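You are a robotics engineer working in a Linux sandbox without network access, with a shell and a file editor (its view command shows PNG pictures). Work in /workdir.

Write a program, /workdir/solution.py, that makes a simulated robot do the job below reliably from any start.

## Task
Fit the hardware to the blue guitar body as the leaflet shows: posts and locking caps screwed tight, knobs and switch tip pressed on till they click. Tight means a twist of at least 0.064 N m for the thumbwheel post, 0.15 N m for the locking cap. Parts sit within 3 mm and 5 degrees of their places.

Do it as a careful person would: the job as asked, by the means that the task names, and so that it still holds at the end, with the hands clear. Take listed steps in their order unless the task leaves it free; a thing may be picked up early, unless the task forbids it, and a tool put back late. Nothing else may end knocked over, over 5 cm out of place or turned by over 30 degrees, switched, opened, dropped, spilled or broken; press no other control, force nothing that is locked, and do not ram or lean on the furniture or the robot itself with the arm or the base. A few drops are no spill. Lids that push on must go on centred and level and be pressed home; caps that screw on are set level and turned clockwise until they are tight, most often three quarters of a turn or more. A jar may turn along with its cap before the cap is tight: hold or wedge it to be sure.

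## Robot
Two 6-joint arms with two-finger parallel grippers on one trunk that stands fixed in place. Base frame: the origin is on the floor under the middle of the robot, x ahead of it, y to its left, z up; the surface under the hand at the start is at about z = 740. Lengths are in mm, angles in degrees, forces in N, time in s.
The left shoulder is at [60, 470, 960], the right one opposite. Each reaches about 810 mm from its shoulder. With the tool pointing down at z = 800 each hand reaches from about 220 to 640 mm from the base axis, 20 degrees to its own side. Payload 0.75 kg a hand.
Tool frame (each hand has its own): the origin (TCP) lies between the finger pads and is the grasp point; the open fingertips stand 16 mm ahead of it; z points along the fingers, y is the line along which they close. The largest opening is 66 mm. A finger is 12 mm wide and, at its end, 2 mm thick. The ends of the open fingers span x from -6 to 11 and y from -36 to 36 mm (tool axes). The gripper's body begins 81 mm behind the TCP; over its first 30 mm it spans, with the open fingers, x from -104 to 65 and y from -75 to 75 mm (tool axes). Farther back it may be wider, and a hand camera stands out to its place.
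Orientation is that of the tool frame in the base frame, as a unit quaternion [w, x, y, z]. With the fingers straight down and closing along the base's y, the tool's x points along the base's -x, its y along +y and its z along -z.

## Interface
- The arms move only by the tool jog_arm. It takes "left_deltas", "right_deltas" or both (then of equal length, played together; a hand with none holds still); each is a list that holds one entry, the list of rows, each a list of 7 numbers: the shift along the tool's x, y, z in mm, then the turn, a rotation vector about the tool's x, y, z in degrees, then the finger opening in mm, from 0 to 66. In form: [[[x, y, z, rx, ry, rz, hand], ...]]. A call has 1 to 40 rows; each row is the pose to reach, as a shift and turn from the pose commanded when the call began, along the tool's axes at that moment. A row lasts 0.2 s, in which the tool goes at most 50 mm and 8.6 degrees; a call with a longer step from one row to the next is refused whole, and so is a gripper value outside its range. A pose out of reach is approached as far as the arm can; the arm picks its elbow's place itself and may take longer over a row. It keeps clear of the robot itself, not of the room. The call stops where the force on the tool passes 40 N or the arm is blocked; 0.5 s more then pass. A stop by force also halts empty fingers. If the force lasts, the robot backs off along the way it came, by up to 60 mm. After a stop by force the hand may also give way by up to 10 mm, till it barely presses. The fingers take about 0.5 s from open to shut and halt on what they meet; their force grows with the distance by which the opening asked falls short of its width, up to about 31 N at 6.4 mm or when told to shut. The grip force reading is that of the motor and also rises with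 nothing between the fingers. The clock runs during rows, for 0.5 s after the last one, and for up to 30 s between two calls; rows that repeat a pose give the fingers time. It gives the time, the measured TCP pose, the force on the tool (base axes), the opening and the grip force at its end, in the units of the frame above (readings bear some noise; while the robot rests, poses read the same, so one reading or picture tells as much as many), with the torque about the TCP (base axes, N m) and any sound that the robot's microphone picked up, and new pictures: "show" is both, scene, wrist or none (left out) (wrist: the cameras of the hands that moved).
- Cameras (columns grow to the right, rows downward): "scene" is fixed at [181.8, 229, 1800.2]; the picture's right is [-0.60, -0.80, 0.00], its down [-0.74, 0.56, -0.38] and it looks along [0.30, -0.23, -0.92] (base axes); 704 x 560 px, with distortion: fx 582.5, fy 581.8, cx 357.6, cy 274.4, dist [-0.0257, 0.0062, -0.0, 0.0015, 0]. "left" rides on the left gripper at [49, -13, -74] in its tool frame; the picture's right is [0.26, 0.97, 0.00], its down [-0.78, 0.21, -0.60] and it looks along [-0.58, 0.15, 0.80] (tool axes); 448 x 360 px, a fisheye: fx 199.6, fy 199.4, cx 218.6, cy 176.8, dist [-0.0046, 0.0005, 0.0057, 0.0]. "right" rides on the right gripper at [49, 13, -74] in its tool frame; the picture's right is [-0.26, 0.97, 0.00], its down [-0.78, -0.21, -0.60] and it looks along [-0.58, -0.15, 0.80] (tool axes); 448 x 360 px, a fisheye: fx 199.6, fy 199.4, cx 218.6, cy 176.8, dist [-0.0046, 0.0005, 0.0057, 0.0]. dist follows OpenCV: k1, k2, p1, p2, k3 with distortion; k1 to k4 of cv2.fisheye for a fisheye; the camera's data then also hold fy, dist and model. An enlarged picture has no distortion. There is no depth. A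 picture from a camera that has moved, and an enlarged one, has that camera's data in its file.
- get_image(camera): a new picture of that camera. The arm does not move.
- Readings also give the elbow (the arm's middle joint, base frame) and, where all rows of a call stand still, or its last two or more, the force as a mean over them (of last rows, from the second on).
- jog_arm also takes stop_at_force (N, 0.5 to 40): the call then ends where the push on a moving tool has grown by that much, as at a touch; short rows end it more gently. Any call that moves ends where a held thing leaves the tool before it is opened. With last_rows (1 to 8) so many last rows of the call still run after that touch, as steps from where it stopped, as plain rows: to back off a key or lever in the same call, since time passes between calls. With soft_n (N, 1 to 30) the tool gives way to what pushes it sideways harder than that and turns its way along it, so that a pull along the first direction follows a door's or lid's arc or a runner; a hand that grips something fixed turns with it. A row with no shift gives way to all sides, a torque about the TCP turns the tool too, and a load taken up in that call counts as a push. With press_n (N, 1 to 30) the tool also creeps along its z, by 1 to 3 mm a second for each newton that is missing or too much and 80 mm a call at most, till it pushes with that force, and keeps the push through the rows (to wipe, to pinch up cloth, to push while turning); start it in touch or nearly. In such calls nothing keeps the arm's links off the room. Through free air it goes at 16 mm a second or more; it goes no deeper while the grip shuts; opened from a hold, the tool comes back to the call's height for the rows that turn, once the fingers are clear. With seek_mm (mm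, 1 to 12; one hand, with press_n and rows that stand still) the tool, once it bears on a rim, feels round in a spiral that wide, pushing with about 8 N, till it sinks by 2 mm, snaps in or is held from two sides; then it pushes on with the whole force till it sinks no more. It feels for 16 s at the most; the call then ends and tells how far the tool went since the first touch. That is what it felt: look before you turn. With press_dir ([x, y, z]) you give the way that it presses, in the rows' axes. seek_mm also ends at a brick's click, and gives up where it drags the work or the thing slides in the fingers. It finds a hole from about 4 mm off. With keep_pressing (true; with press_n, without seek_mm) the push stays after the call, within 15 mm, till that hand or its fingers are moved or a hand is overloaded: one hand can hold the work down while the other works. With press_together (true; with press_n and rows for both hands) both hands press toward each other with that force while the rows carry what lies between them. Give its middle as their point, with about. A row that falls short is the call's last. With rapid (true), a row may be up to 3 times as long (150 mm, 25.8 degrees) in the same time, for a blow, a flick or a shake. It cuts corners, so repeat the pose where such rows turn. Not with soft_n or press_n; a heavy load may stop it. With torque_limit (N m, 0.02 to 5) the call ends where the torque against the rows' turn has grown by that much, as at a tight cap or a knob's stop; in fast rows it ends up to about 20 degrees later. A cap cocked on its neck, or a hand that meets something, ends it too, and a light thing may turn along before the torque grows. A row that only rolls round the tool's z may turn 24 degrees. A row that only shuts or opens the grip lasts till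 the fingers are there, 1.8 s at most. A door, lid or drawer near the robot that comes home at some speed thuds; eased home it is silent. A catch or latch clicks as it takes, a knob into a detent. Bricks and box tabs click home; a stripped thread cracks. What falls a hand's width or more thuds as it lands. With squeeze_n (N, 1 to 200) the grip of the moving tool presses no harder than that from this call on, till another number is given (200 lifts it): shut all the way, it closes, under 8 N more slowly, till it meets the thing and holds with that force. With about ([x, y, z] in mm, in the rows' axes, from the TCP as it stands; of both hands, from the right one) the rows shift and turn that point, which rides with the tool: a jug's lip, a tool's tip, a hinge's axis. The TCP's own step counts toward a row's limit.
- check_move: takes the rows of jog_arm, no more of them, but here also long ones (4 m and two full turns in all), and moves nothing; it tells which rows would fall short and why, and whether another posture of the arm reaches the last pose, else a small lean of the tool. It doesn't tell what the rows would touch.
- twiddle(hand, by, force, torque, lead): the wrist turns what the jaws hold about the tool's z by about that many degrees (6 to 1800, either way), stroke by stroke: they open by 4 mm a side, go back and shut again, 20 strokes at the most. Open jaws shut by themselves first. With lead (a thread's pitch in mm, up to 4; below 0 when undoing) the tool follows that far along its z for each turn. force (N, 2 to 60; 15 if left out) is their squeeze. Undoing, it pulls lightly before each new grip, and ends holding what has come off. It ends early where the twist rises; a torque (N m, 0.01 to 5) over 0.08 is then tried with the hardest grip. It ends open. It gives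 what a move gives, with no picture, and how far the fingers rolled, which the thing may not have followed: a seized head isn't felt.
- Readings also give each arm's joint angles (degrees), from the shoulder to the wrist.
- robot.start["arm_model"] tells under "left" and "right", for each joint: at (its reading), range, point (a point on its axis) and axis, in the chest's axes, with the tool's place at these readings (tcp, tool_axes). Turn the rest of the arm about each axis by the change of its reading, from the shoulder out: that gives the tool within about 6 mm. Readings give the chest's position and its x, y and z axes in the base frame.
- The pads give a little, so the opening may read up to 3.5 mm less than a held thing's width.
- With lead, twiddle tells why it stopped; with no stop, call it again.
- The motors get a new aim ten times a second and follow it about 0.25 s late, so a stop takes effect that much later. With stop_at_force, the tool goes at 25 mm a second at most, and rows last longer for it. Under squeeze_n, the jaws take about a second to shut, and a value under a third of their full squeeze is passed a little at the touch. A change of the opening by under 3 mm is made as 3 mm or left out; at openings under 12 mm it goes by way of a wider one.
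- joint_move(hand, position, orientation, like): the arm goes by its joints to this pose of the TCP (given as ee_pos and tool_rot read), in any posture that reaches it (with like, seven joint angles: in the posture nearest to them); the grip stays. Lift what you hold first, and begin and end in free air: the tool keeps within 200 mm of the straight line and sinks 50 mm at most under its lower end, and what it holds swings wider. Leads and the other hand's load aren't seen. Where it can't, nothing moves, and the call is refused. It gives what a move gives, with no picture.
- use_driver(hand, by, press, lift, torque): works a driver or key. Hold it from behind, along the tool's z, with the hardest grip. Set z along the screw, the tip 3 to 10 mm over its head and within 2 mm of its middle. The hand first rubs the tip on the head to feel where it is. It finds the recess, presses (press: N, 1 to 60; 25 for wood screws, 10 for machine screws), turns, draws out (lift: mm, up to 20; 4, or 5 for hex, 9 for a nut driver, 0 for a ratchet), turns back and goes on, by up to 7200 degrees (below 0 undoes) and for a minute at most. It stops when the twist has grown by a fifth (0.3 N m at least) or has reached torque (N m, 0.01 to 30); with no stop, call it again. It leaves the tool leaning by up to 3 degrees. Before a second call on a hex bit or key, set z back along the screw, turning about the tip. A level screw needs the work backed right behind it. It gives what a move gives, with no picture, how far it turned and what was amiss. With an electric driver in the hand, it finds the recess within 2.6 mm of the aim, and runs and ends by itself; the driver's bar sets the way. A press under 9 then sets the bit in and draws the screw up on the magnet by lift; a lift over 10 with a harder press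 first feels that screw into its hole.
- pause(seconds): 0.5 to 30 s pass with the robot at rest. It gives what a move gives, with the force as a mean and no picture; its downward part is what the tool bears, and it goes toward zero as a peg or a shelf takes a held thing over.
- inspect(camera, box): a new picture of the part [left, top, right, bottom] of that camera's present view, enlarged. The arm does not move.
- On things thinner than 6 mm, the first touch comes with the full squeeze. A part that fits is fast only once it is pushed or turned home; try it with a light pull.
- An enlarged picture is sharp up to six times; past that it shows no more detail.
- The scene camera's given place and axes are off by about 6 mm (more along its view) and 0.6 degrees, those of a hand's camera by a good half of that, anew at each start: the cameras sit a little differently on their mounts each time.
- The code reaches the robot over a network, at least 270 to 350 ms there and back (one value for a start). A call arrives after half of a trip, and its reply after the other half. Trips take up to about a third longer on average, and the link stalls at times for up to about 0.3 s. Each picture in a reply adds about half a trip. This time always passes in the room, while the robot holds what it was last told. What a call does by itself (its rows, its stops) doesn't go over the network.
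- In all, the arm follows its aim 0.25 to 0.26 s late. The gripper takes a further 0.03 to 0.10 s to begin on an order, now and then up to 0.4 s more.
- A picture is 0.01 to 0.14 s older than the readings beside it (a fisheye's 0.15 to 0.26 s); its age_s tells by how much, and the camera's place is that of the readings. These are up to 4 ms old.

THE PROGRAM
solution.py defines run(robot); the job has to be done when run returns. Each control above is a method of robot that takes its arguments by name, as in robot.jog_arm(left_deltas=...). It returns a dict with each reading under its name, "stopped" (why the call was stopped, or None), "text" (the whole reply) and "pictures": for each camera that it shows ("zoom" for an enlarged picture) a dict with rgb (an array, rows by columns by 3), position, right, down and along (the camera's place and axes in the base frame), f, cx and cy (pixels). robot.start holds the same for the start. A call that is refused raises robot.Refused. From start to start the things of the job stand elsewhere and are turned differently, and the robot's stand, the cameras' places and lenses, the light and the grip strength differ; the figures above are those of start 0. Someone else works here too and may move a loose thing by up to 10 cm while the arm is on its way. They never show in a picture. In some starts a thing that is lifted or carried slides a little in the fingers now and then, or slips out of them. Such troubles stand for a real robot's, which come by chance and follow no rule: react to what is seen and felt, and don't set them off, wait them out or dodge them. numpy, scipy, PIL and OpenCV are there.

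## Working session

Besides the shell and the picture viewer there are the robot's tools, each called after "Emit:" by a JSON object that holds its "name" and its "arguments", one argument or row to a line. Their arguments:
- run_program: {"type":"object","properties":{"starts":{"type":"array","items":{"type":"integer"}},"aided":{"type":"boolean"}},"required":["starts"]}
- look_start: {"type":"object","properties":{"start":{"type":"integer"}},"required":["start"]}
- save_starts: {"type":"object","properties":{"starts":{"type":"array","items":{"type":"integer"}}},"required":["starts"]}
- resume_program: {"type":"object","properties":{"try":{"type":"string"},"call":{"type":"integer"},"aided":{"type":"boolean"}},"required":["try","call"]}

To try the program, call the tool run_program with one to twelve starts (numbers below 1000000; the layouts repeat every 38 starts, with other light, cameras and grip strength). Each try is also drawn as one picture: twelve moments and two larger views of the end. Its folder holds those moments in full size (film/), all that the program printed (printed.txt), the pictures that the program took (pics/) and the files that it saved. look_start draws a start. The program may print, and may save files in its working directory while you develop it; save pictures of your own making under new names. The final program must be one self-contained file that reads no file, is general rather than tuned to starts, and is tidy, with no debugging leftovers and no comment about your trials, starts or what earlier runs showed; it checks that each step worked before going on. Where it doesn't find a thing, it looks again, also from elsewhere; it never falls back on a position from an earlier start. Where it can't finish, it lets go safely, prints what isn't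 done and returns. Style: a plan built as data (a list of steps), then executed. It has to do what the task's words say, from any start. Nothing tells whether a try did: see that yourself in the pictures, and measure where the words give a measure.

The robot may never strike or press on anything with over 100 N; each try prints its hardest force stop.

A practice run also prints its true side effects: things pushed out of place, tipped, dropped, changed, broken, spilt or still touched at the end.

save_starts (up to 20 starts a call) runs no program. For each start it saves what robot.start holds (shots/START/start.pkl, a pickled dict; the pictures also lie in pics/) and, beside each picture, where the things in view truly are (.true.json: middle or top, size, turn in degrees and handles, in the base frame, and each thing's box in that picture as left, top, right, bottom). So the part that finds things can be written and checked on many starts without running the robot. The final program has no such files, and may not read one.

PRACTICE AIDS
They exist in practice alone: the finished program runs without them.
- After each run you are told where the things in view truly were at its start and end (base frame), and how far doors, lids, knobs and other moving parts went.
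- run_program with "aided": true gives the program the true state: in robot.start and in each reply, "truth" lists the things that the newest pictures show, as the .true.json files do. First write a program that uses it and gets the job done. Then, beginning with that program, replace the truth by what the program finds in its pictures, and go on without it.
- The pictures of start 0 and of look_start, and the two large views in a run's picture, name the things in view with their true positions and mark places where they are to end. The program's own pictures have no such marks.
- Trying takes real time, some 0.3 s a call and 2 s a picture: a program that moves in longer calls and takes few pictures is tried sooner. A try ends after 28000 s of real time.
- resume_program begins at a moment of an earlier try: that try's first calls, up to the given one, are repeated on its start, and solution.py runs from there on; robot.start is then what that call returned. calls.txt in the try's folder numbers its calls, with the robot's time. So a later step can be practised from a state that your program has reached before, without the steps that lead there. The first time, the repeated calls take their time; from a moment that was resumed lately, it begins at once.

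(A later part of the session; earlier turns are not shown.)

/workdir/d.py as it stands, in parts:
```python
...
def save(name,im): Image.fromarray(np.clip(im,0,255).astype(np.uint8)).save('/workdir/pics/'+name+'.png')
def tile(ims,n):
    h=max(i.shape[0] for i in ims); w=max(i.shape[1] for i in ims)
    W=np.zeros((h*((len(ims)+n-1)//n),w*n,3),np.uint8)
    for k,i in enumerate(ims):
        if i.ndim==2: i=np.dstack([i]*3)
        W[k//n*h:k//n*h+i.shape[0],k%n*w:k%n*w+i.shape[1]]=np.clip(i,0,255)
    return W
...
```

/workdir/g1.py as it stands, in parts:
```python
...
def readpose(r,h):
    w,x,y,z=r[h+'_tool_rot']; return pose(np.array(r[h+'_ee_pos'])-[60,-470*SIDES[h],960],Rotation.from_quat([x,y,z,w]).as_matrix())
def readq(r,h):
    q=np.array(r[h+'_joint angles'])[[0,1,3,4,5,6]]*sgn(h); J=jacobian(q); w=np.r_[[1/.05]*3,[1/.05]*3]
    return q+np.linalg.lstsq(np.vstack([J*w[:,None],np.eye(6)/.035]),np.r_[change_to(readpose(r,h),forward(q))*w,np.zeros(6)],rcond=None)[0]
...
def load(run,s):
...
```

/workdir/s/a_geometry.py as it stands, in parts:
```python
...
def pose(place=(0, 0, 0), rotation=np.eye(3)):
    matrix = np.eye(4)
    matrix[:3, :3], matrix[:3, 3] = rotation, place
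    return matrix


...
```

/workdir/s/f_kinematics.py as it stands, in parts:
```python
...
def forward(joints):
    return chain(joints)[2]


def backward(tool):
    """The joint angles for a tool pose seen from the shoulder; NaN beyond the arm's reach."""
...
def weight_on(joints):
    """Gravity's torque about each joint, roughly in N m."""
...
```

View /workdir/pics/a.png

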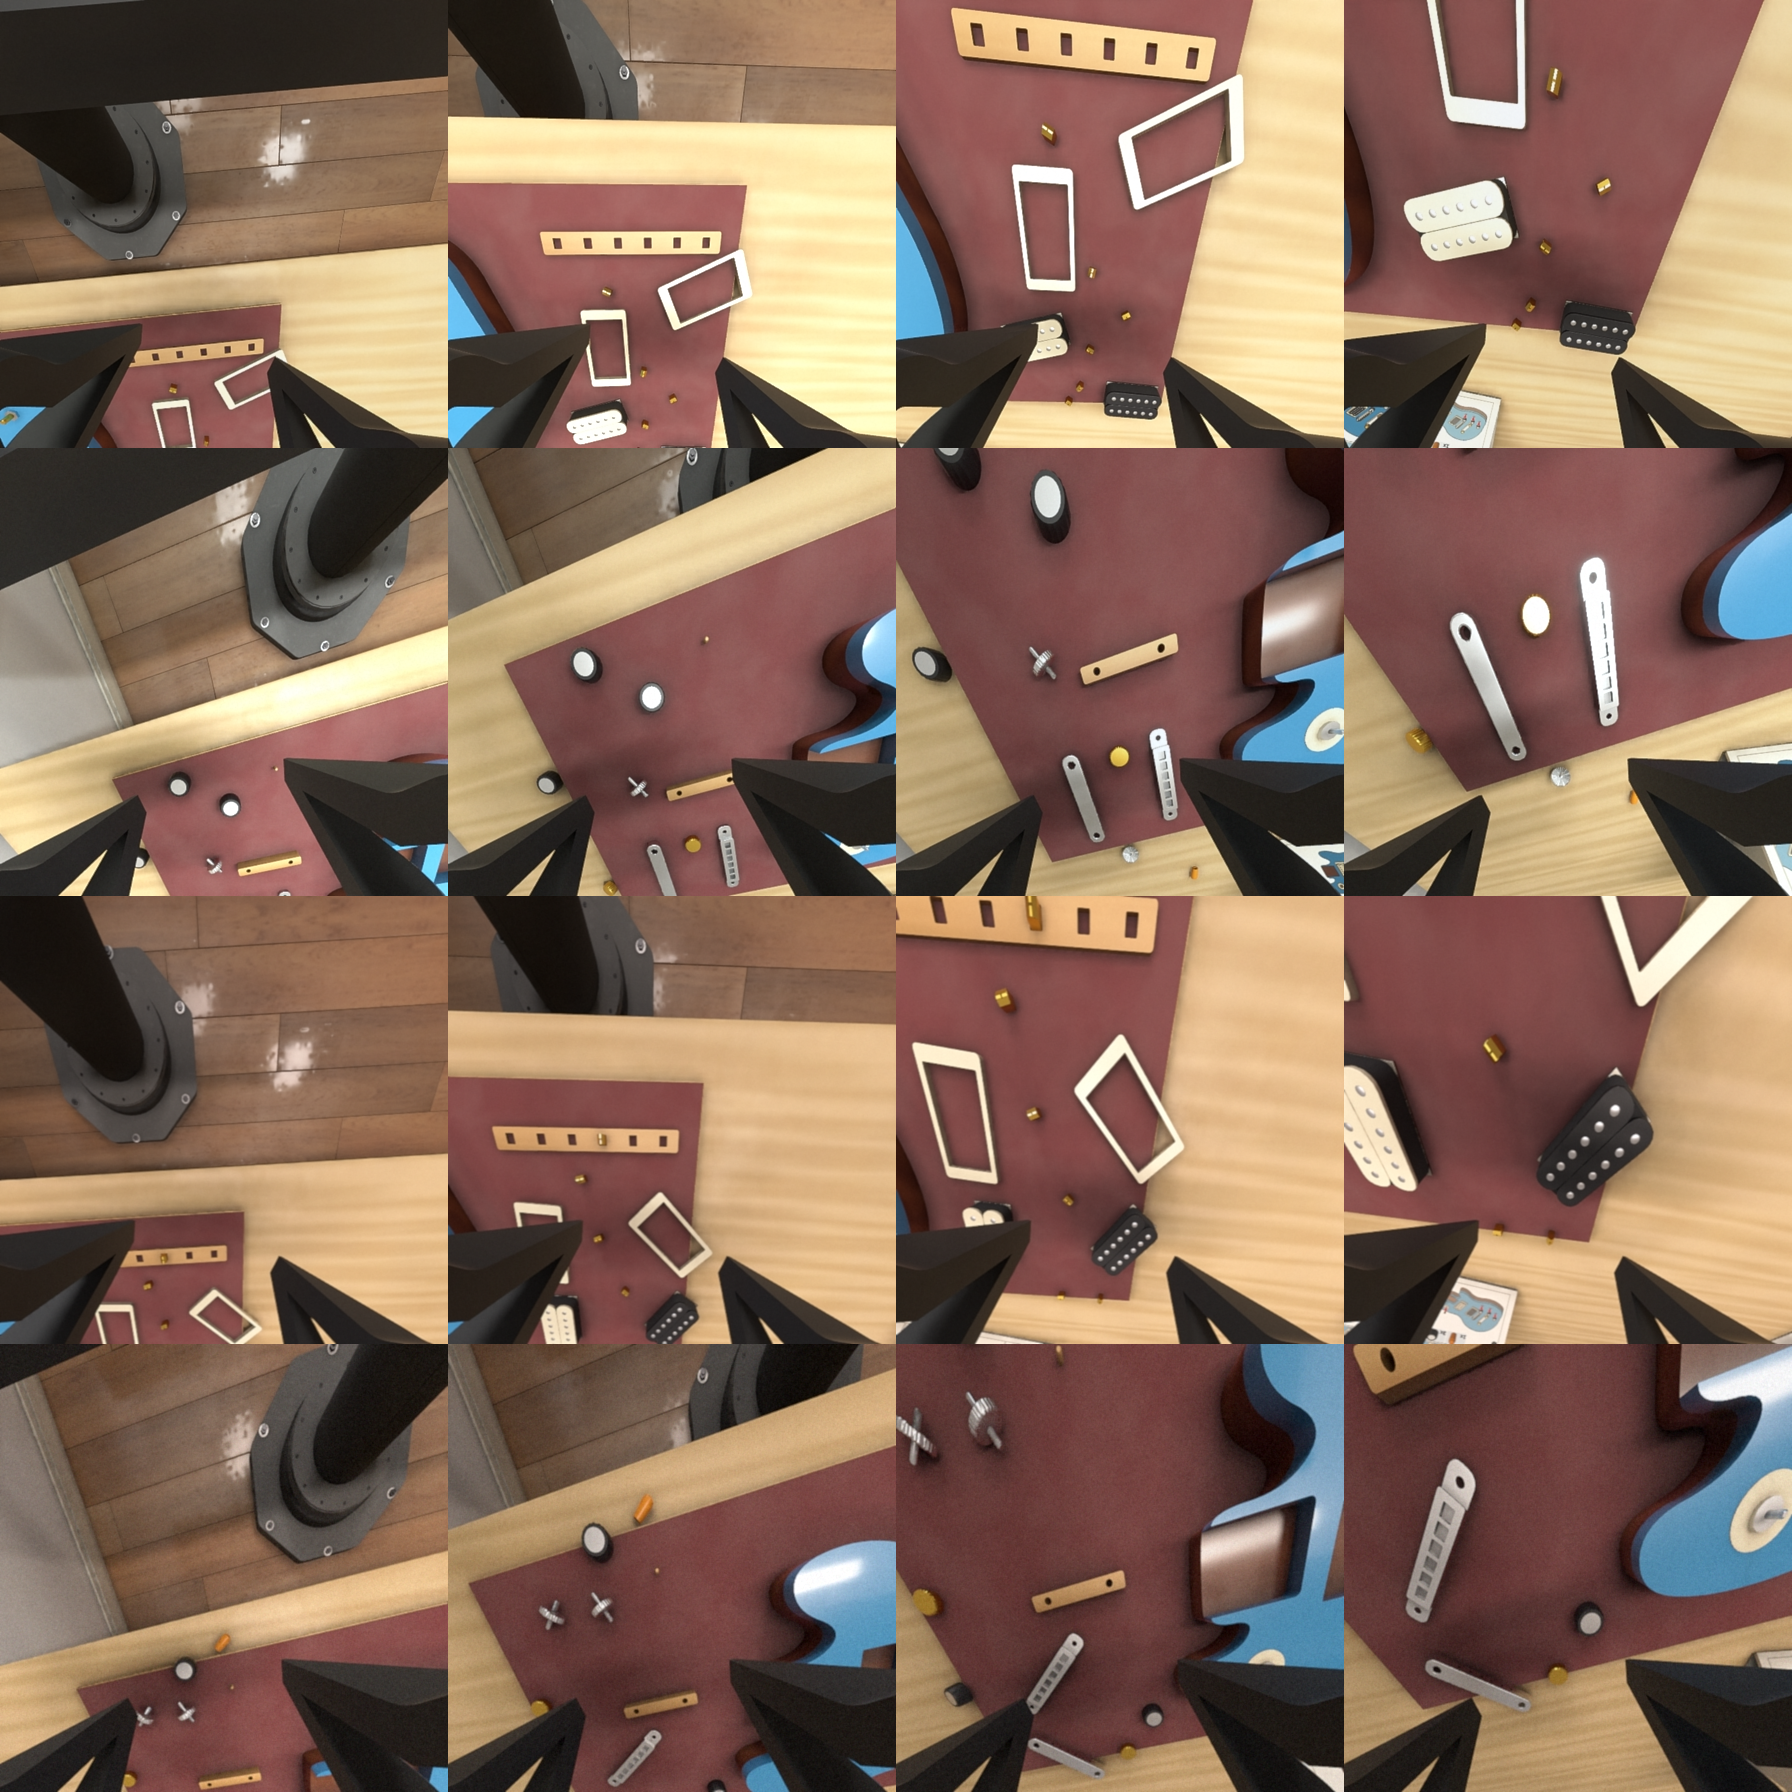

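View /workdir/pics/b.png

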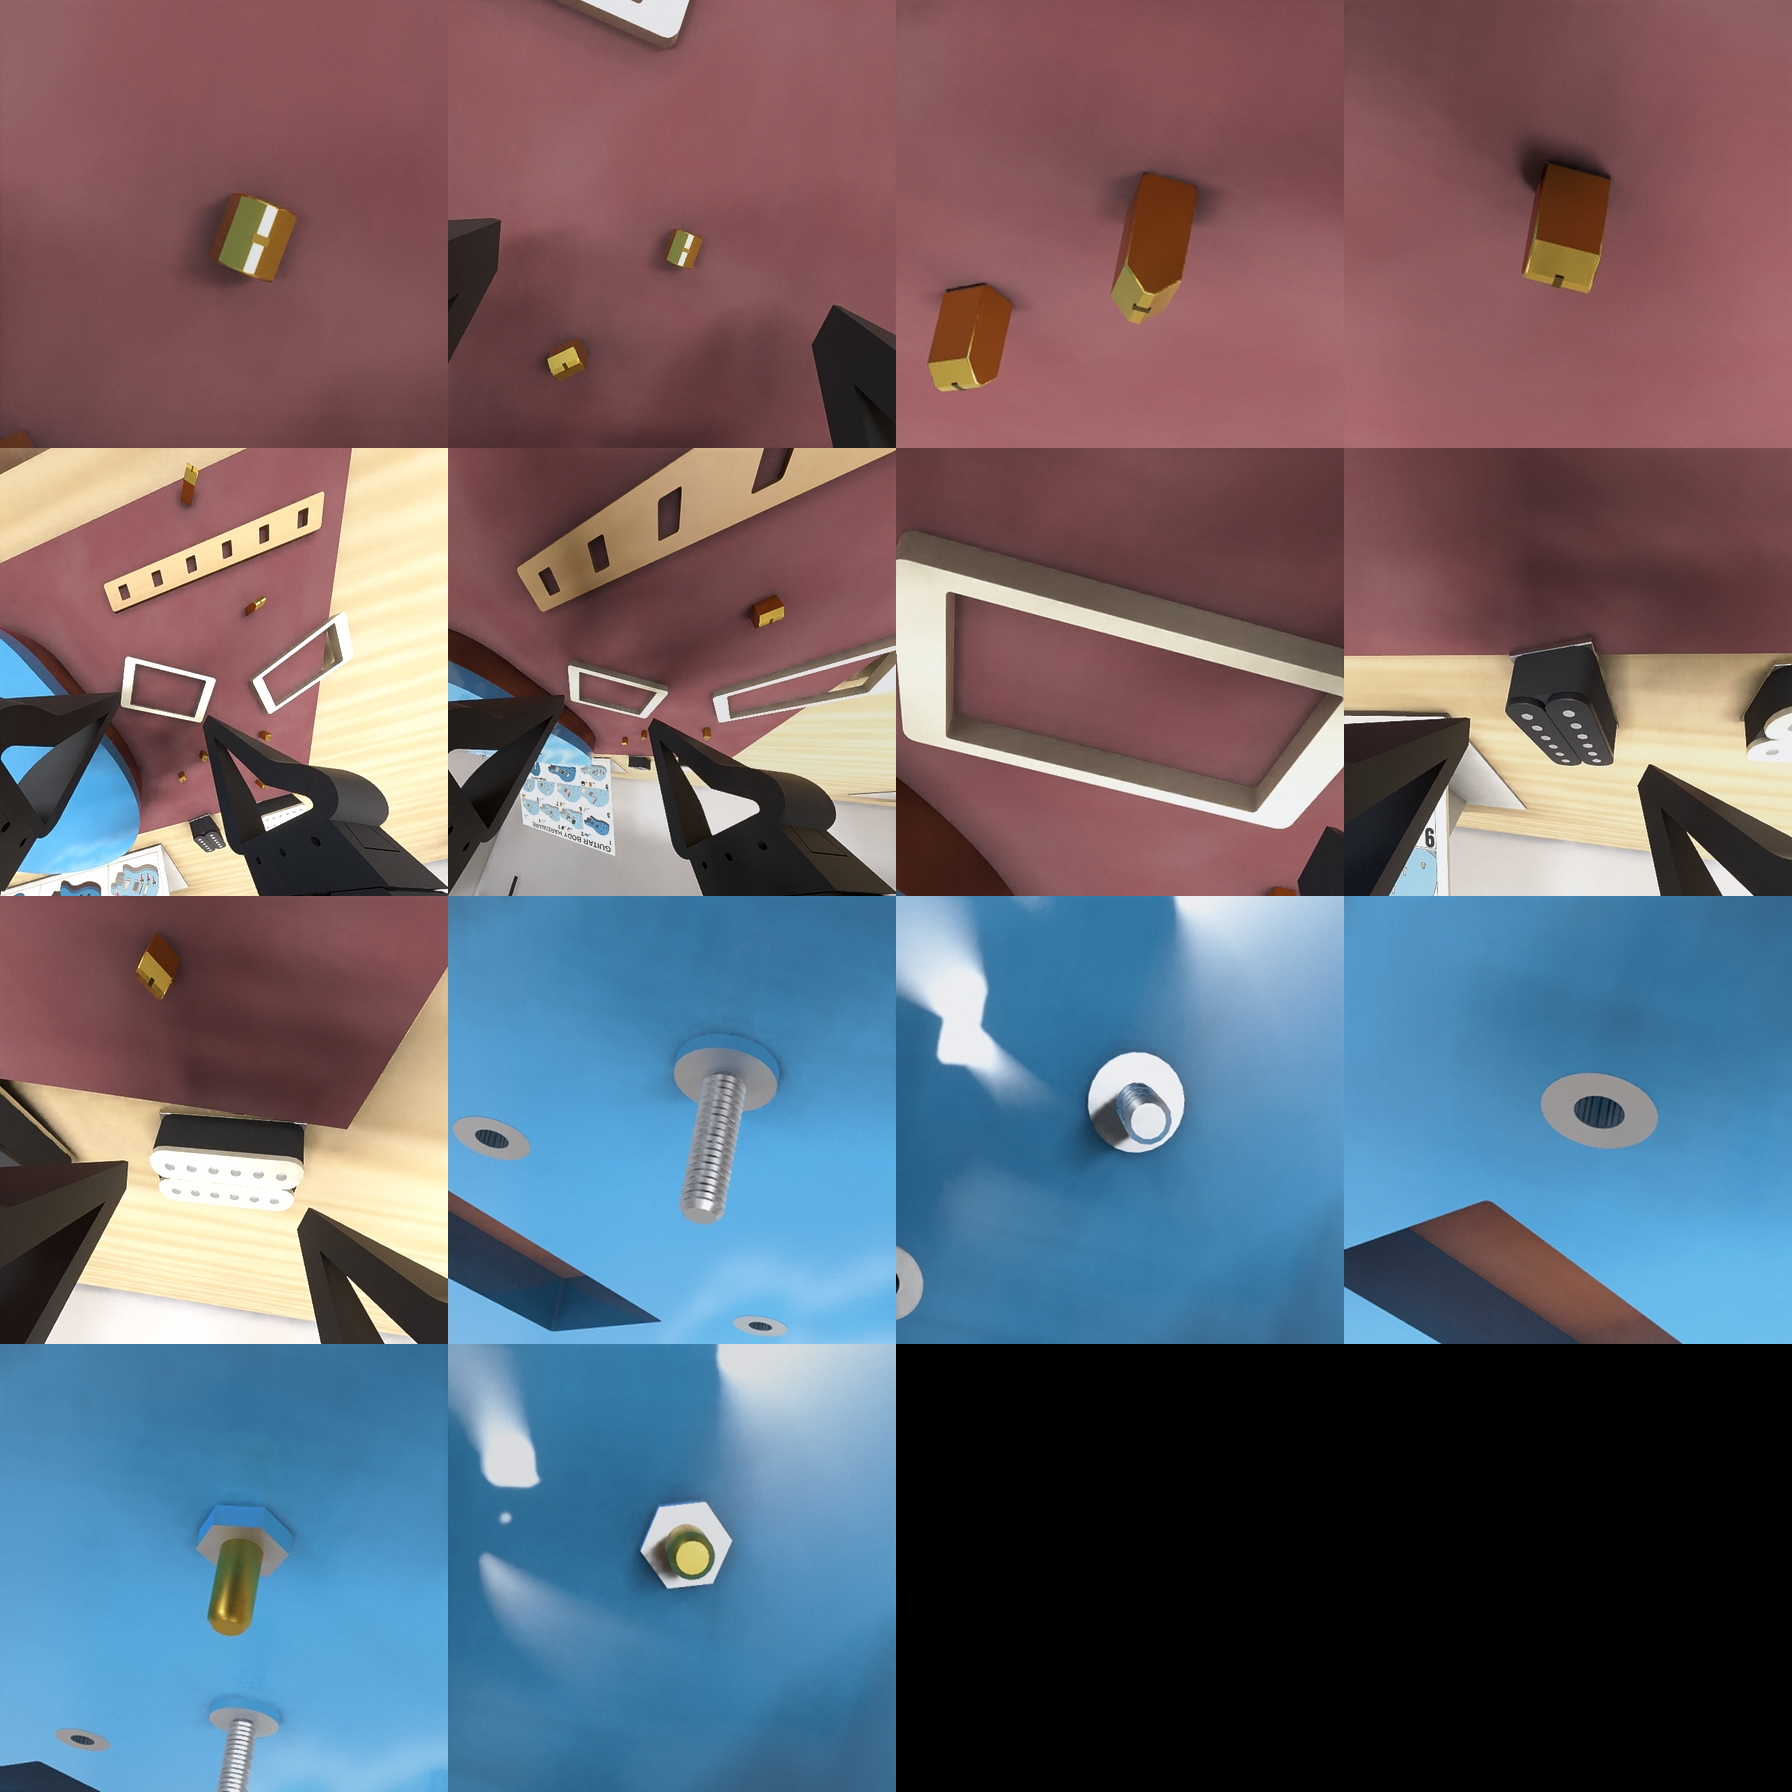

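```bash
cd /workdir; cat > g9.py <<'E'
from g1 import *
log=pickle.load(open('runs/007_start0/log.pkl','rb'))
SH=lambda h: pose(-np.array([60,-470*SIDES[h],960]))
h='right'
for n,k,r,t,cmd,tag in log:
    if tag in ('zero1','tiny','grip','back1','back6','joint'):
        q=readq(r,h); c=backward(SH(h)@cmd[h]); print(tag,round(r['time'],1),q-c,readpose(r,h)[:3,3]-forward(c)[:3,3],r[h+'_ft_force'],r[h+'_ft_torque'])
print(log[-1][2]['text']); print(log[-1][2].keys())
E
python g9.py | awk 'NR<4 || (NR>14 && NR<28) || NR>38'
```

```text
zero1 5.5 [-0.09 -0.16 -0.01  0.91 -0.07 -0.3 ] [0.6 2.1 1.3] [-1.0, -0.3, 0.9] [-0.05, -0.06, 0.03]
zero1 6.6 [-0.06 -0.13  0.01  0.92 -0.08 -0.3 ] [0.5 2.3 1. ] [-0.7, 0.4, 0.9] [-0.07, -0.05, 0.02]
zero1 7.6 [-0.06 -0.13  0.02  0.92 -0.08 -0.3 ] [0.4 2.3 0.9] [-0.6, -0.4, 0.6] [-0.02, -0.08, 0.02]
tiny 39.4 [-0.02  0.08  0.13  0.93 -0.01 -0.3 ] [-0.9  2.7 -1.2] [1.4, -0.7, 0.7] [0.01, 0.08, -0.03]
tiny 40.5 [-0.04  0.09  0.15  0.93 -0.01 -0.32] [-1.   2.5 -1.3] [0.7, -0.7, 0.0] [-0.01, 0.07, -0.02]
tiny 41.5 [-0.07  0.1   0.15  0.93 -0.02 -0.35] [-1.   2.3 -1.4] [0.6, -0.8, -0.1] [-0.03, 0.05, 0.05]
tiny 42.5 [-0.09  0.09  0.18  0.93 -0.06 -0.38] [-1.   2.1 -1.5] [1.2, 0.2, 1.4] [-0.01, 0.08, 0.01]
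tiny 43.5 [-0.11  0.1   0.19  0.93 -0.06 -0.4 ] [-1.1  2.  -1.6] [0.3, -0.4, 0.1] [-0.04, 0.07, 0.05]
tiny 44.5 [-0.14  0.11  0.19  0.93 -0.06 -0.43] [-1.1  1.8 -1.7] [-0.6, 0.3, 0.0] [-0.01, 0.07, 0.0]
tiny 45.6 [-0.16  0.11  0.19  0.93 -0.06 -0.45] [-1.1  1.6 -1.7] [0.6, 0.1, 0.0] [-0.01, 0.07, 0.05]
tiny 46.7 [-0.1   0.1   0.24  0.92 -0.12 -0.49] [-1.2  2.  -1.8] [0.3, 0.3, 0.8] [0.0, 0.09, -0.02]
tiny 47.7 [-0.13  0.1   0.24  0.92 -0.12 -0.51] [-1.2  1.8 -1.8] [0.4, -0.4, 0.0] [-0.02, 0.05, 0.04]
tiny 48.8 [-0.06  0.11  0.25  0.92 -0.13 -0.44] [-1.3  2.3 -2. ] [2.4, -1.5, 0.9] [-0.04, 0.12, 0.0]
tiny 49.8 [-0.08  0.11  0.3   0.92 -0.17 -0.46] [-1.4  2.2 -2.2] [0.8, -0.1, 0.1] [0.01, 0.09, -0.01]
tiny 50.9 [-0.1   0.12  0.31  0.92 -0.16 -0.49] [-1.5  2.  -2.3] [1.3, 1.1, 0.5] [-0.02, 0.1, -0.02]
tiny 51.9 [-0.08  0.12  0.32  0.92 -0.16 -0.46] [-1.6  2.2 -2.4] [0.8, 0.0, 0.5] [0.0, 0.08, 0.02]
grip 89.7 [ 0.07  0.19  0.31  0.97  0.14 -0.4 ] [-2.7  3.5 -2.8] [-2.6, 0.2, -1.0] [-0.03, -0.09, 0.0]
grip 91.1 [ 0.08  0.19  0.33  1.09 -0.03 -0.49] [-2.2  3.9 -2.9] [0.2, -0.5, 0.9] [-0.04, 0.1, -0.01]
grip 92.5 [ 0.09  0.19  0.33  0.91 -0.06 -0.49] [-2.1  3.4 -2.9] [-1.2, -0.3, -0.2] [0.04, -0.03, 0.03]
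grip 94.2 [ 0.08  0.23  0.3   0.79 -0.06 -0.41] [-2.   3.  -3.1] [0.0, 0.6, -0.5] [0.07, 0.01, 0.02]
grip 95.6 [ 0.07  0.22  0.31  0.9   0.02 -0.39] [-2.3  3.3 -3.1] [-3.0, 0.2, 0.8] [-0.03, -0.09, 0.04]
grip 97.0 [ 0.05  0.23  0.3   1.01 -0.17 -0.59] [-1.6  3.4 -3.1] [0.8, 0.4, 0.0] [-0.04, 0.08, -0.03]
back1 104.7 [ 0.15  0.24  0.35  1.09 -0.16 -0.57] [-2.   4.5 -3.4] [0.2, 0.1, -0.1] [-0.04, 0.04, 0.01]
back1 106.1 [ 0.04  0.24  0.33  1.09 -0.17 -0.61] [-1.8  3.6 -3.3] [-0.1, -0.3, 0.7] [0.01, 0.1, -0.01]
back1 107.6 [ 0.2   0.22  0.39  1.08 -0.26 -0.42] [-1.8  4.8 -3.4] [0.3, -0.4, -0.3] [0.0, 0.03, 0.04]
back1 109.0 [ 0.15  0.24  0.35  1.07 -0.24 -0.5 ] [-1.7  4.4 -3.4] [-0.8, -0.3, -0.1] [0.0, -0.03, 0.03]
back1 110.4 [ 0.18  0.25  0.31  1.09 -0.18 -0.49] [-1.7  4.7 -3.3] [0.4, -0.5, -0.3] [-0.04, -0.06, -0.04]
back1 111.8 [ 0.19  0.25  0.31  1.09 -0.18 -0.49] [-1.7  4.8 -3.3] [1.9, -0.3, 0.2] [-0.03, 0.08, -0.01]
back1 113.3 [ 0.13  0.22  0.33  1.11 -0.23 -0.58] [-1.6  4.4 -3.2] [1.0, 0.2, 0.7] [-0.07, 0.05, 0.01]
back1 114.7 [ 0.16  0.2   0.37  1.11 -0.26 -0.5 ] [-1.7  4.6 -3.2] [2.3, 0.2, 0.4] [-0.04, 0.09, 0.01]
back1 116.2 [ 0.17  0.21  0.37  1.08 -0.26 -0.49] [-1.7  4.6 -3.3] [1.0, 1.0, -0.1] [-0.04, 0.04, 0.03]
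back1 117.6 [ 0.16  0.21  0.37  1.11 -0.26 -0.5 ] [-1.7  4.6 -3.3] [0.3, 0.7, 0.7] [-0.03, 0.07, 0.02]
back6 120.0 [ 0.15  0.22  0.39  1.1  -0.26 -0.5 ] [-1.8  4.5 -3.4] [0.6, 1.0, -0.3] [0.02, -0.03, 0.03]
back6 122.5 [ 0.14  0.22  0.39  1.1  -0.26 -0.51] [-1.8  4.4 -3.4] [1.2, 0.4, 0.6] [-0.02, -0.01, 0.0]
back6 124.9 [ 0.06  0.2   0.39  1.14 -0.26 -0.61] [-1.8  3.9 -3.3] [-0.6, -0.1, 0.0] [-0.02, -0.02, 0.0]
back6 127.3 [ 0.06  0.2   0.4   1.13 -0.25 -0.57] [-1.9  3.9 -3.3] [1.2, 0.3, 0.3] [0.01, -0.04, 0.04]
back6 129.8 [ 0.07  0.2   0.4   1.14 -0.25 -0.57] [-1.9  4.  -3.3] [0.0, -0.1, 0.4] [-0.04, -0.01, -0.03]
back6 132.2 [ 0.12  0.2   0.4   1.14 -0.25 -0.48] [-1.9  4.4 -3.3] [-0.4, -0.1, 0.4] [-0.01, -0.02, 0.01]
back6 134.7 [ 0.09  0.2   0.4   1.13 -0.25 -0.49] [-1.9  4.1 -3.3] [0.1, -0.6, -0.3] [-0.04, -0.01, -0.02]
back6 137.1 [ 0.12  0.2   0.4   1.14 -0.25 -0.48] [-1.9  4.4 -3.3] [0.7, 0.0, -0.6] [-0.01, -0.01, -0.01]
back6 139.5 [ 0.19  0.19  0.39  1.14 -0.25 -0.46] [-1.8  4.9 -3.2] [-0.1, 0.1, 0.3] [0.0, -0.02, 0.01]
back6 142.0 [ 0.18  0.19  0.4   1.12 -0.24 -0.5 ] [-1.9  4.8 -3.2] [-0.3, 0.4, 0.6] [-0.04, 0.06, -0.03]
joint 143.0 [-0.09  0.17  0.42  0.06 -0.24 -0.2 ] [-2.  -0.5 -3.2] [-0.5, -0.2, -0.2] [0.01, -0.04, -0.02]
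joint 144.1 [ 0.14  0.26  0.46  0.02 -0.27  0.11] [-2.3  1.1 -4.1] [-0.8, 0.9, 1.3] [0.04, -0.01, -0.05]
joint 145.2 [-0.11  0.26  0.47  0.   -0.25 -0.26] [-2.5 -0.9 -4.1] [0.2, -0.5, 0.8] [0.02, -0.01, -0.02]
joint 146.4 [ 0.19  0.27  0.45  0.02 -0.22  0.13] [-2.5  1.5 -4.1] [-0.7, -0.8, 0.4] [0.08, -0.05, 0.0]
joint 147.6 [-0.12  0.28  0.48 -0.   -0.23 -0.27] [-2.6 -1.  -4.3] [-1.9, -0.3, 0.6] [0.0, -0.06, 0.03]
joint 148.6 [ 0.19  0.34  0.44 -0.01 -0.26  0.2 ] [-2.4  1.4 -4.6] [-1.0, 0.8, 0.5] [0.07, 0.0, -0.01]
joint 149.6 [-0.14  0.32  0.48  0.02 -0.25 -0.27] [-2.6 -1.  -4.6] [-1.8, -0.3, 1.1] [0.04, -0.09, 0.01]
joint 150.7 [ 0.18  0.33  0.47  0.01 -0.25  0.12] [-2.6  1.4 -4.7] [-1.4, 0.0, -0.1] [0.02, -0.06, 0.02]
joint 151.7 [-0.16  0.33  0.48  0.01 -0.23 -0.28] [-2.7 -1.2 -4.7] [-1.7, -0.4, -0.1] [-0.02, -0.05, -0.03]
joint 152.8 [ 0.18  0.32  0.48  0.01 -0.21  0.12] [-2.8  1.4 -4.6] [-0.5, 0.0, 1.1] [0.0, -0.02, -0.02]
joint 153.8 [-0.17  0.35  0.52  0.   -0.28 -0.28] [-2.8 -1.3 -5.1] [-1.0, -0.4, 0.1] [-0.01, -0.03, -0.01]
joint 154.8 [ 0.17  0.33  0.52  0.01 -0.23  0.12] [-3.   1.3 -4.9] [-0.2, 0.5, -0.5] [0.01, -0.01, -0.01]
joint 155.9 [-0.14  0.35  0.53  0.02 -0.25 -0.27] [-3.  -1.  -5.1] [0.2, -0.7, 0.9] [0.04, -0.02, -0.06]
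joint 156.9 [ 0.19  0.37  0.51  0.02 -0.25  0.13] [-2.9  1.5 -5.1] [-0.2, 0.6, 1.1] [0.02, 0.03, 0.0]
joint 158.0 [-0.17  0.36  0.55  0.01 -0.22 -0.28] [-3.2 -1.3 -5.2] [-0.7, 0.3, 0.4] [-0.01, 0.04, -0.02]
joint 159.1 [ 0.17  0.4   0.53  0.01 -0.23  0.12] [-3.1  1.3 -5.4] [0.0, -0.3, 1.6] [0.02, 0.05, -0.03]
time: 173.5
left_ee_pos: [469.9, 119.9, 871.6]
left_tool_rot: [0.127, -0.002, 0.992, -0.001]
left_ft_force: [0.0, 0.2, 0.4]
left_ft_torque: [0.01, -0.01, -0.01]
left_grip_width: 50.0
left_finger_force: 0.1
left_joint angles: [44.2, 35.1, 0.0, 75.7, -11.8, 59.2, 49.6]
left_elbow: [219.1, 316.1, 1171.0]
right_ee_pos: [496.4, -468.8, 855.7]
right_tool_rot: [-0.007, 0.0, 1.0, 0.0]
right_ft_force: [0.8, 0.2, -0.5]
right_ft_torque: [0.01, 0.01, -0.01]
right_grip_width: 50.0
right_finger_force: 0.0
right_joint angles: [0.2, 25.0, 0.0, 95.4, -0.1, 60.5, 0.1]
right_elbow: [241.1, -469.9, 1207.1]
right joints allow a turn about the tool's z of: [170.0, -170.0]
chest position: [0.0, -0.1, 960.1]
chest axes: [[1.0, 0.0, 0.0], [0.0, 1.0, 0.0], [0.0, 0.0, 1.0]]
dict_keys(['stopped', 'text', 'time', 'left_ee_pos', 'left_tool_rot', 'left_ft_force', 'left_ft_torque', 'left_grip_width', 'left_finger_force', 'left_joint angles', 'left_elbow', 'right_ee_pos', 'right_tool_rot', 'right_ft_force', 'right_ft_torque', 'right_grip_width', 'right_finger_force', 'right_joint angles', 'right_elbow', "right joints allow a turn about the tool's z of", 'chest position', 'chest axes', 'truth', 'pictures'])
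```

```bash
cd /workdir; cat > g8.py <<'E'
from g1 import *
ims=[]
def tint(rgb):
    c=cv2.GaussianBlur(rgb.astype(np.float32),(0,0),.8); t=np.log((c[...,2]+10)/(c[...,0]+10)); u=np.log((c[...,0]+10)/(c[...,1]+10))
    m=(u>.3)&(t>-.9)&(c[...,0]>50); t0=np.median(t[m]); t=t-t0; print(round(t0,2),end=' ')
    return np.dstack([np.clip(-t*400,0,255),np.clip(-t*200,0,255)+np.clip(t*500,0,255),np.clip(t*500,0,255)])
for s in (2,4,6,8,10,11,12,15):
    D=load('007',s)
    for h in SIDES:
        ims+=[d['p']['rgb'] for d in D[h] if d['zoom'] and d['tag']=='survey'][2:3]
save('a',tile([tint(i) for i in ims],4))
E
python g8.py
```

```text
-0.48 -0.45 -0.59 -0.57 -0.52 -0.53 -0.47 -0.43 -0.44 -0.39 -0.5 -0.49 -0.42 -0.48 -0.41 -0.42 
```

View /workdir/pics/a.png

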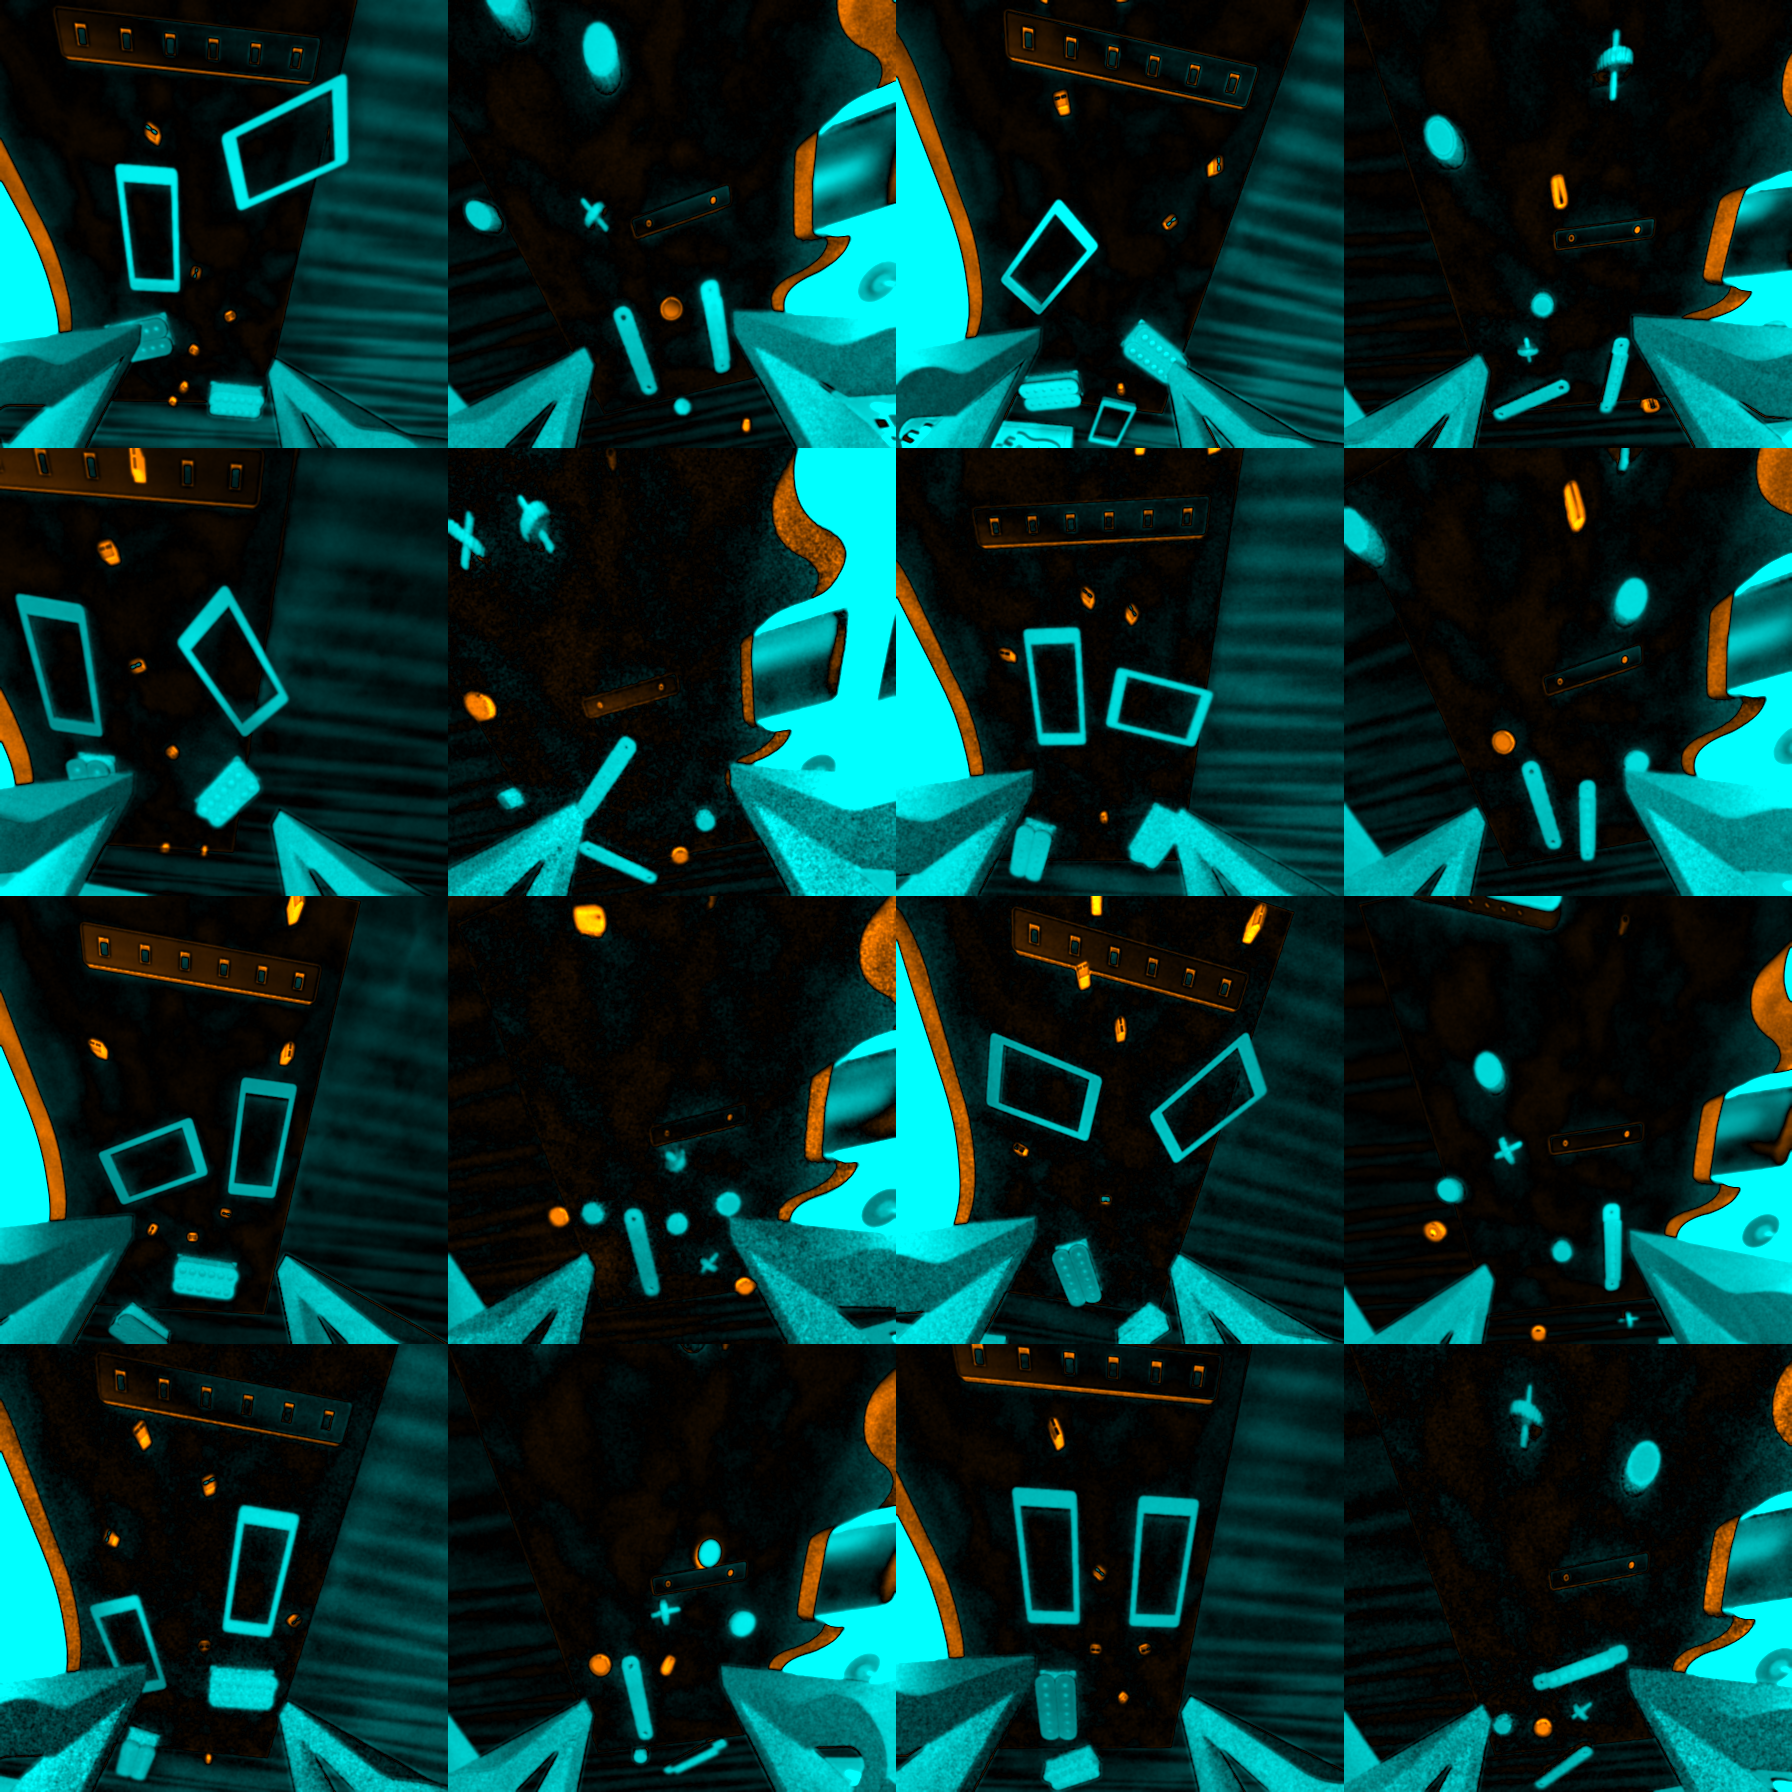

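```bash
cd /workdir; cat > g9.py <<'E'
from g1 import *
SH=lambda h: pose(-np.array([60,-470*SIDES[h],960]))
res={}
for s in (2,4,6,8,10,11,12,15,18,19):
  log=pickle.load(open(f'runs/007_start{s}/log.pkl','rb'))
  for h in SIDES:
    R=[]; prev=None
    for n,k,r,t,cmd,tag in log:
        if n=='start': prev=backward(SH(h)@cmd[h]); continue
        if n!='jog_arm' or h+'_deltas' not in k: continue
        c=backward(SH(h)@cmd[h]); q=readq(r,h); d=c-prev; prev=c
        R.append((q-c,d,weight_on(c),len(k[h+'_deltas'][0])))
    E,Dr,W,N=map(np.array,zip(*R)); out=[]
    for j in range(6):
        ok=abs(Dr[:,j])>2.5; A=np.c_[np.ones(len(E)),W[:,j]-W[:,j].mean(),-np.sign(Dr[:,j])][ok]
        x=np.linalg.lstsq(np.vstack([A,np.eye(3)*.01]),np.r_[E[ok,j],0,0,0],rcond=None)[0]; out.append('%5.2f %5.2f %4.2f (%.2f)'%(*x,np.std(E[ok,j]-A@x)))
    print(s,h[0],' | '.join(out))
print(W.mean(0),W.std(0)); print(np.c_[E,Dr,N])
E
python g9.py
```

```text
2 l  0.11  0.00 -0.00 (0.19) |  0.41  0.13 0.67 (0.20) |  0.04 -0.42 0.21 (0.35) | -0.44 -0.86 0.21 (0.37) |  0.20  0.96 0.23 (0.28) |  0.12  0.00 0.02 (0.30)
2 r  0.12  0.00 0.18 (0.26) |  0.40  0.15 0.67 (0.17) | -0.15 -0.33 0.30 (0.31) | -0.46 -0.14 0.40 (0.38) |  0.24  0.99 0.07 (0.34) |  0.15 -0.00 0.31 (0.53)
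4 l -0.00  0.00 0.09 (0.14) |  0.70  0.19 0.91 (0.18) | -0.38 -0.70 0.26 (0.42) | -0.30 -0.47 0.25 (0.16) |  0.43 -0.21 0.30 (0.29) |  0.07  0.00 0.22 (0.23)
4 r -0.12  0.00 0.10 (0.10) |  0.72  0.19 0.90 (0.26) | -0.37 -1.37 0.19 (0.61) |  0.19 -0.23 0.34 (0.27) |  0.50  0.45 0.17 (0.44) | -0.18  0.00 0.36 (0.36)
6 l  0.13  0.00 0.03 (0.18) |  0.13  0.12 0.83 (0.20) |  0.26 -1.29 0.38 (0.35) | -0.64 -0.74 0.17 (0.41) | -0.07  0.79 0.28 (0.29) |  0.34  0.00 0.19 (0.33)
6 r -0.04  0.00 0.20 (0.22) |  0.68  0.10 0.85 (0.15) | -0.16 -0.44 0.44 (0.22) |  0.32 -2.09 0.65 (0.25) |  0.31  0.86 0.19 (0.23) | -0.20  0.00 0.30 (0.29)
8 l -0.01  0.00 0.07 (0.18) |  0.23  0.15 0.86 (0.16) |  0.18 -0.51 0.44 (0.35) | -0.30 -0.71 0.16 (0.35) |  0.04  0.44 0.32 (0.26) |  0.11  0.00 0.18 (0.30)
8 r  0.06  0.00 0.09 (0.12) |  0.46  0.12 0.65 (0.17) | -0.22 -0.18 0.32 (0.15) | -0.22  1.02 0.43 (0.67) |  0.28  0.07 0.14 (0.21) |  0.02  0.00 0.31 (0.68)
10 l  0.07  0.00 0.06 (0.12) |  0.23  0.17 0.92 (0.24) |  0.32  0.09 0.42 (0.55) | -0.44 -1.77 0.23 (0.28) |  0.01 -0.19 0.44 (0.39) |  0.19 -0.00 0.20 (0.29)
10 r  0.03  0.00 0.10 (0.12) |  0.38  0.12 0.86 (0.21) | -0.01  0.50 0.41 (0.29) | -0.46  2.64 -0.05 (0.24) |  0.15 -0.13 0.17 (0.26) | -0.04 -0.00 0.20 (0.36)
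11 l  0.01  0.00 0.05 (0.23) |  0.52  0.15 0.87 (0.19) | -0.24 -0.27 0.28 (0.42) |  0.04  2.87 -0.25 (0.24) |  0.21 -0.20 0.31 (0.31) |  0.15  0.00 -0.06 (0.31)
11 r  0.05  0.00 0.06 (0.14) |  0.44  0.15 0.84 (0.19) | -0.04  0.36 0.48 (0.36) | -0.01 -1.58 0.51 (0.14) |  0.28  0.23 0.23 (0.22) |  0.06 -0.00 0.14 (0.24)
12 l  0.14  0.00 0.01 (0.23) |  0.34  0.13 0.79 (0.18) |  0.13 -0.72 0.31 (0.19) | -0.59 -2.10 0.41 (0.37) |  0.07  0.60 0.21 (0.31) |  0.17  0.00 0.04 (0.32)
12 r  0.05  0.00 0.08 (0.11) |  0.54  0.21 0.91 (0.24) | -0.15 -0.63 0.30 (0.40) | -0.27 -1.88 0.80 (0.23) |  0.27  0.54 0.28 (0.36) |  0.07  0.00 0.15 (0.38)
15 l  0.07  0.00 0.03 (0.14) |  0.53  0.14 0.65 (0.32) | -0.42 -1.38 0.14 (0.52) | -0.05  3.81 -0.54 (0.21) |  0.28  0.80 0.23 (0.32) |  0.32  0.00 0.17 (0.26)
15 r  0.03  0.00 0.06 (0.18) |  0.34  0.16 0.81 (0.25) | -0.15 -0.06 0.48 (0.38) | -0.28 -0.00 0.15 (0.11) |  0.30  0.31 0.21 (0.21) | -0.06 -0.00 0.22 (0.24)
18 l  0.11  0.00 0.04 (0.16) |  0.44  0.11 0.79 (0.27) | -0.05  0.25 0.34 (0.40) | -0.03  2.28 -0.34 (0.27) | -0.03 -0.13 0.33 (0.38) |  0.36 -0.00 0.24 (0.31)
18 r  0.04  0.00 0.11 (0.15) |  0.46  0.21 0.79 (0.29) | -0.09  0.01 0.10 (0.63) | -0.53  2.23 -0.25 (0.33) |  0.26  0.53 -0.10 (0.30) |  0.16 -0.00 0.01 (0.26)
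19 l  0.10  0.00 0.05 (0.07) |  0.43  0.12 0.81 (0.17) |  0.19  0.45 0.08 (0.36) | -0.53 -0.85 0.18 (0.39) |  0.04  0.36 0.35 (0.30) |  0.16 -0.00 0.19 (0.31)
19 r -0.02 -0.00 0.12 (0.10) |  0.55  0.18 0.72 (0.20) | -0.24 -0.76 0.08 (0.42) |  0.13 -2.92 0.75 (0.07) |  0.18  0.36 0.09 (0.33) | -0.08  0.00 0.14 (0.24)
[ 0.    9.71  4.48  0.03  0.15 -0.  ] [0.   2.28 0.2  0.15 0.19 0.  ]
[[   0.04    0.47    0.03    0.42   -0.08   -0.25  -21.02   -1.55   22.63    1.4   -12.04  -28.75    7.  ]
 [   0.     -0.08    0.15    0.53   -0.04   -0.03   -3.47   18.44  -27.78   -0.35    9.37   -1.42    4.  ]
 [   0.23    0.3    -0.48    0.47    0.48    0.05   -1.9    16.53  -28.48   -0.57    6.98   -0.6     4.  ]
 [   0.04    0.43   -0.66    0.83    1.11   -0.09   -0.9     5.61   -6.72   -1.25  -13.84    0.05    4.  ]
 [  -0.09    0.04    0.49    0.44   -0.51   -0.42   -0.03  -62.14   68.38    0.84    3.72    3.63   11.  ]
 [  -0.09   -0.58    0.8     0.3    -0.06   -0.06   18.14   20.65  -19.21   -0.     -1.45   18.14   17.  ]
 [  -0.01    0.14   -0.61   -0.01    0.33    0.21   13.64   39.64  -55.86    0.     16.21  -26.57    7.  ]
 [  -0.05    0.38   -1.1    -0.01    0.71    0.12    0.     -0.      0.     -0.     -0.     -0.      3.  ]
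 [  -0.1    -0.24   -0.58    0.13    0.13   -0.1     3.5     2.63    7.16  -10.05  -10.8    84.92   12.  ]
 [   0.13    1.45   -0.17   -0.09    0.09   -0.47   -7.95   -4.71    7.96   26.22  -22.23   54.74   12.  ]
 [   0.06    1.61   -0.42   -0.04   -0.03    0.04   -0.91   -4.08   -0.69   -1.23   22.49 -221.92   31.  ]
 [  -0.14   -0.22   -0.61    0.19    0.37    0.24   12.29    3.1     8.03  -41.65  -27.25  -38.59   13.  ]
 [   0.21    1.03   -0.48   -0.59    0.24    0.21   -6.92  -29.05   47.45   26.71  -34.99  120.85   22.  ]
 [   0.07   -0.05   -0.26   -0.      0.05   -0.06    0.     28.55  -68.72    0.     95.17    0.      9.  ]
 [  -0.34    1.68   -0.69    0.27    0.28   -0.53    4.98   -2.39   32.81  -31.98  -83.7    47.83   12.  ]]
```

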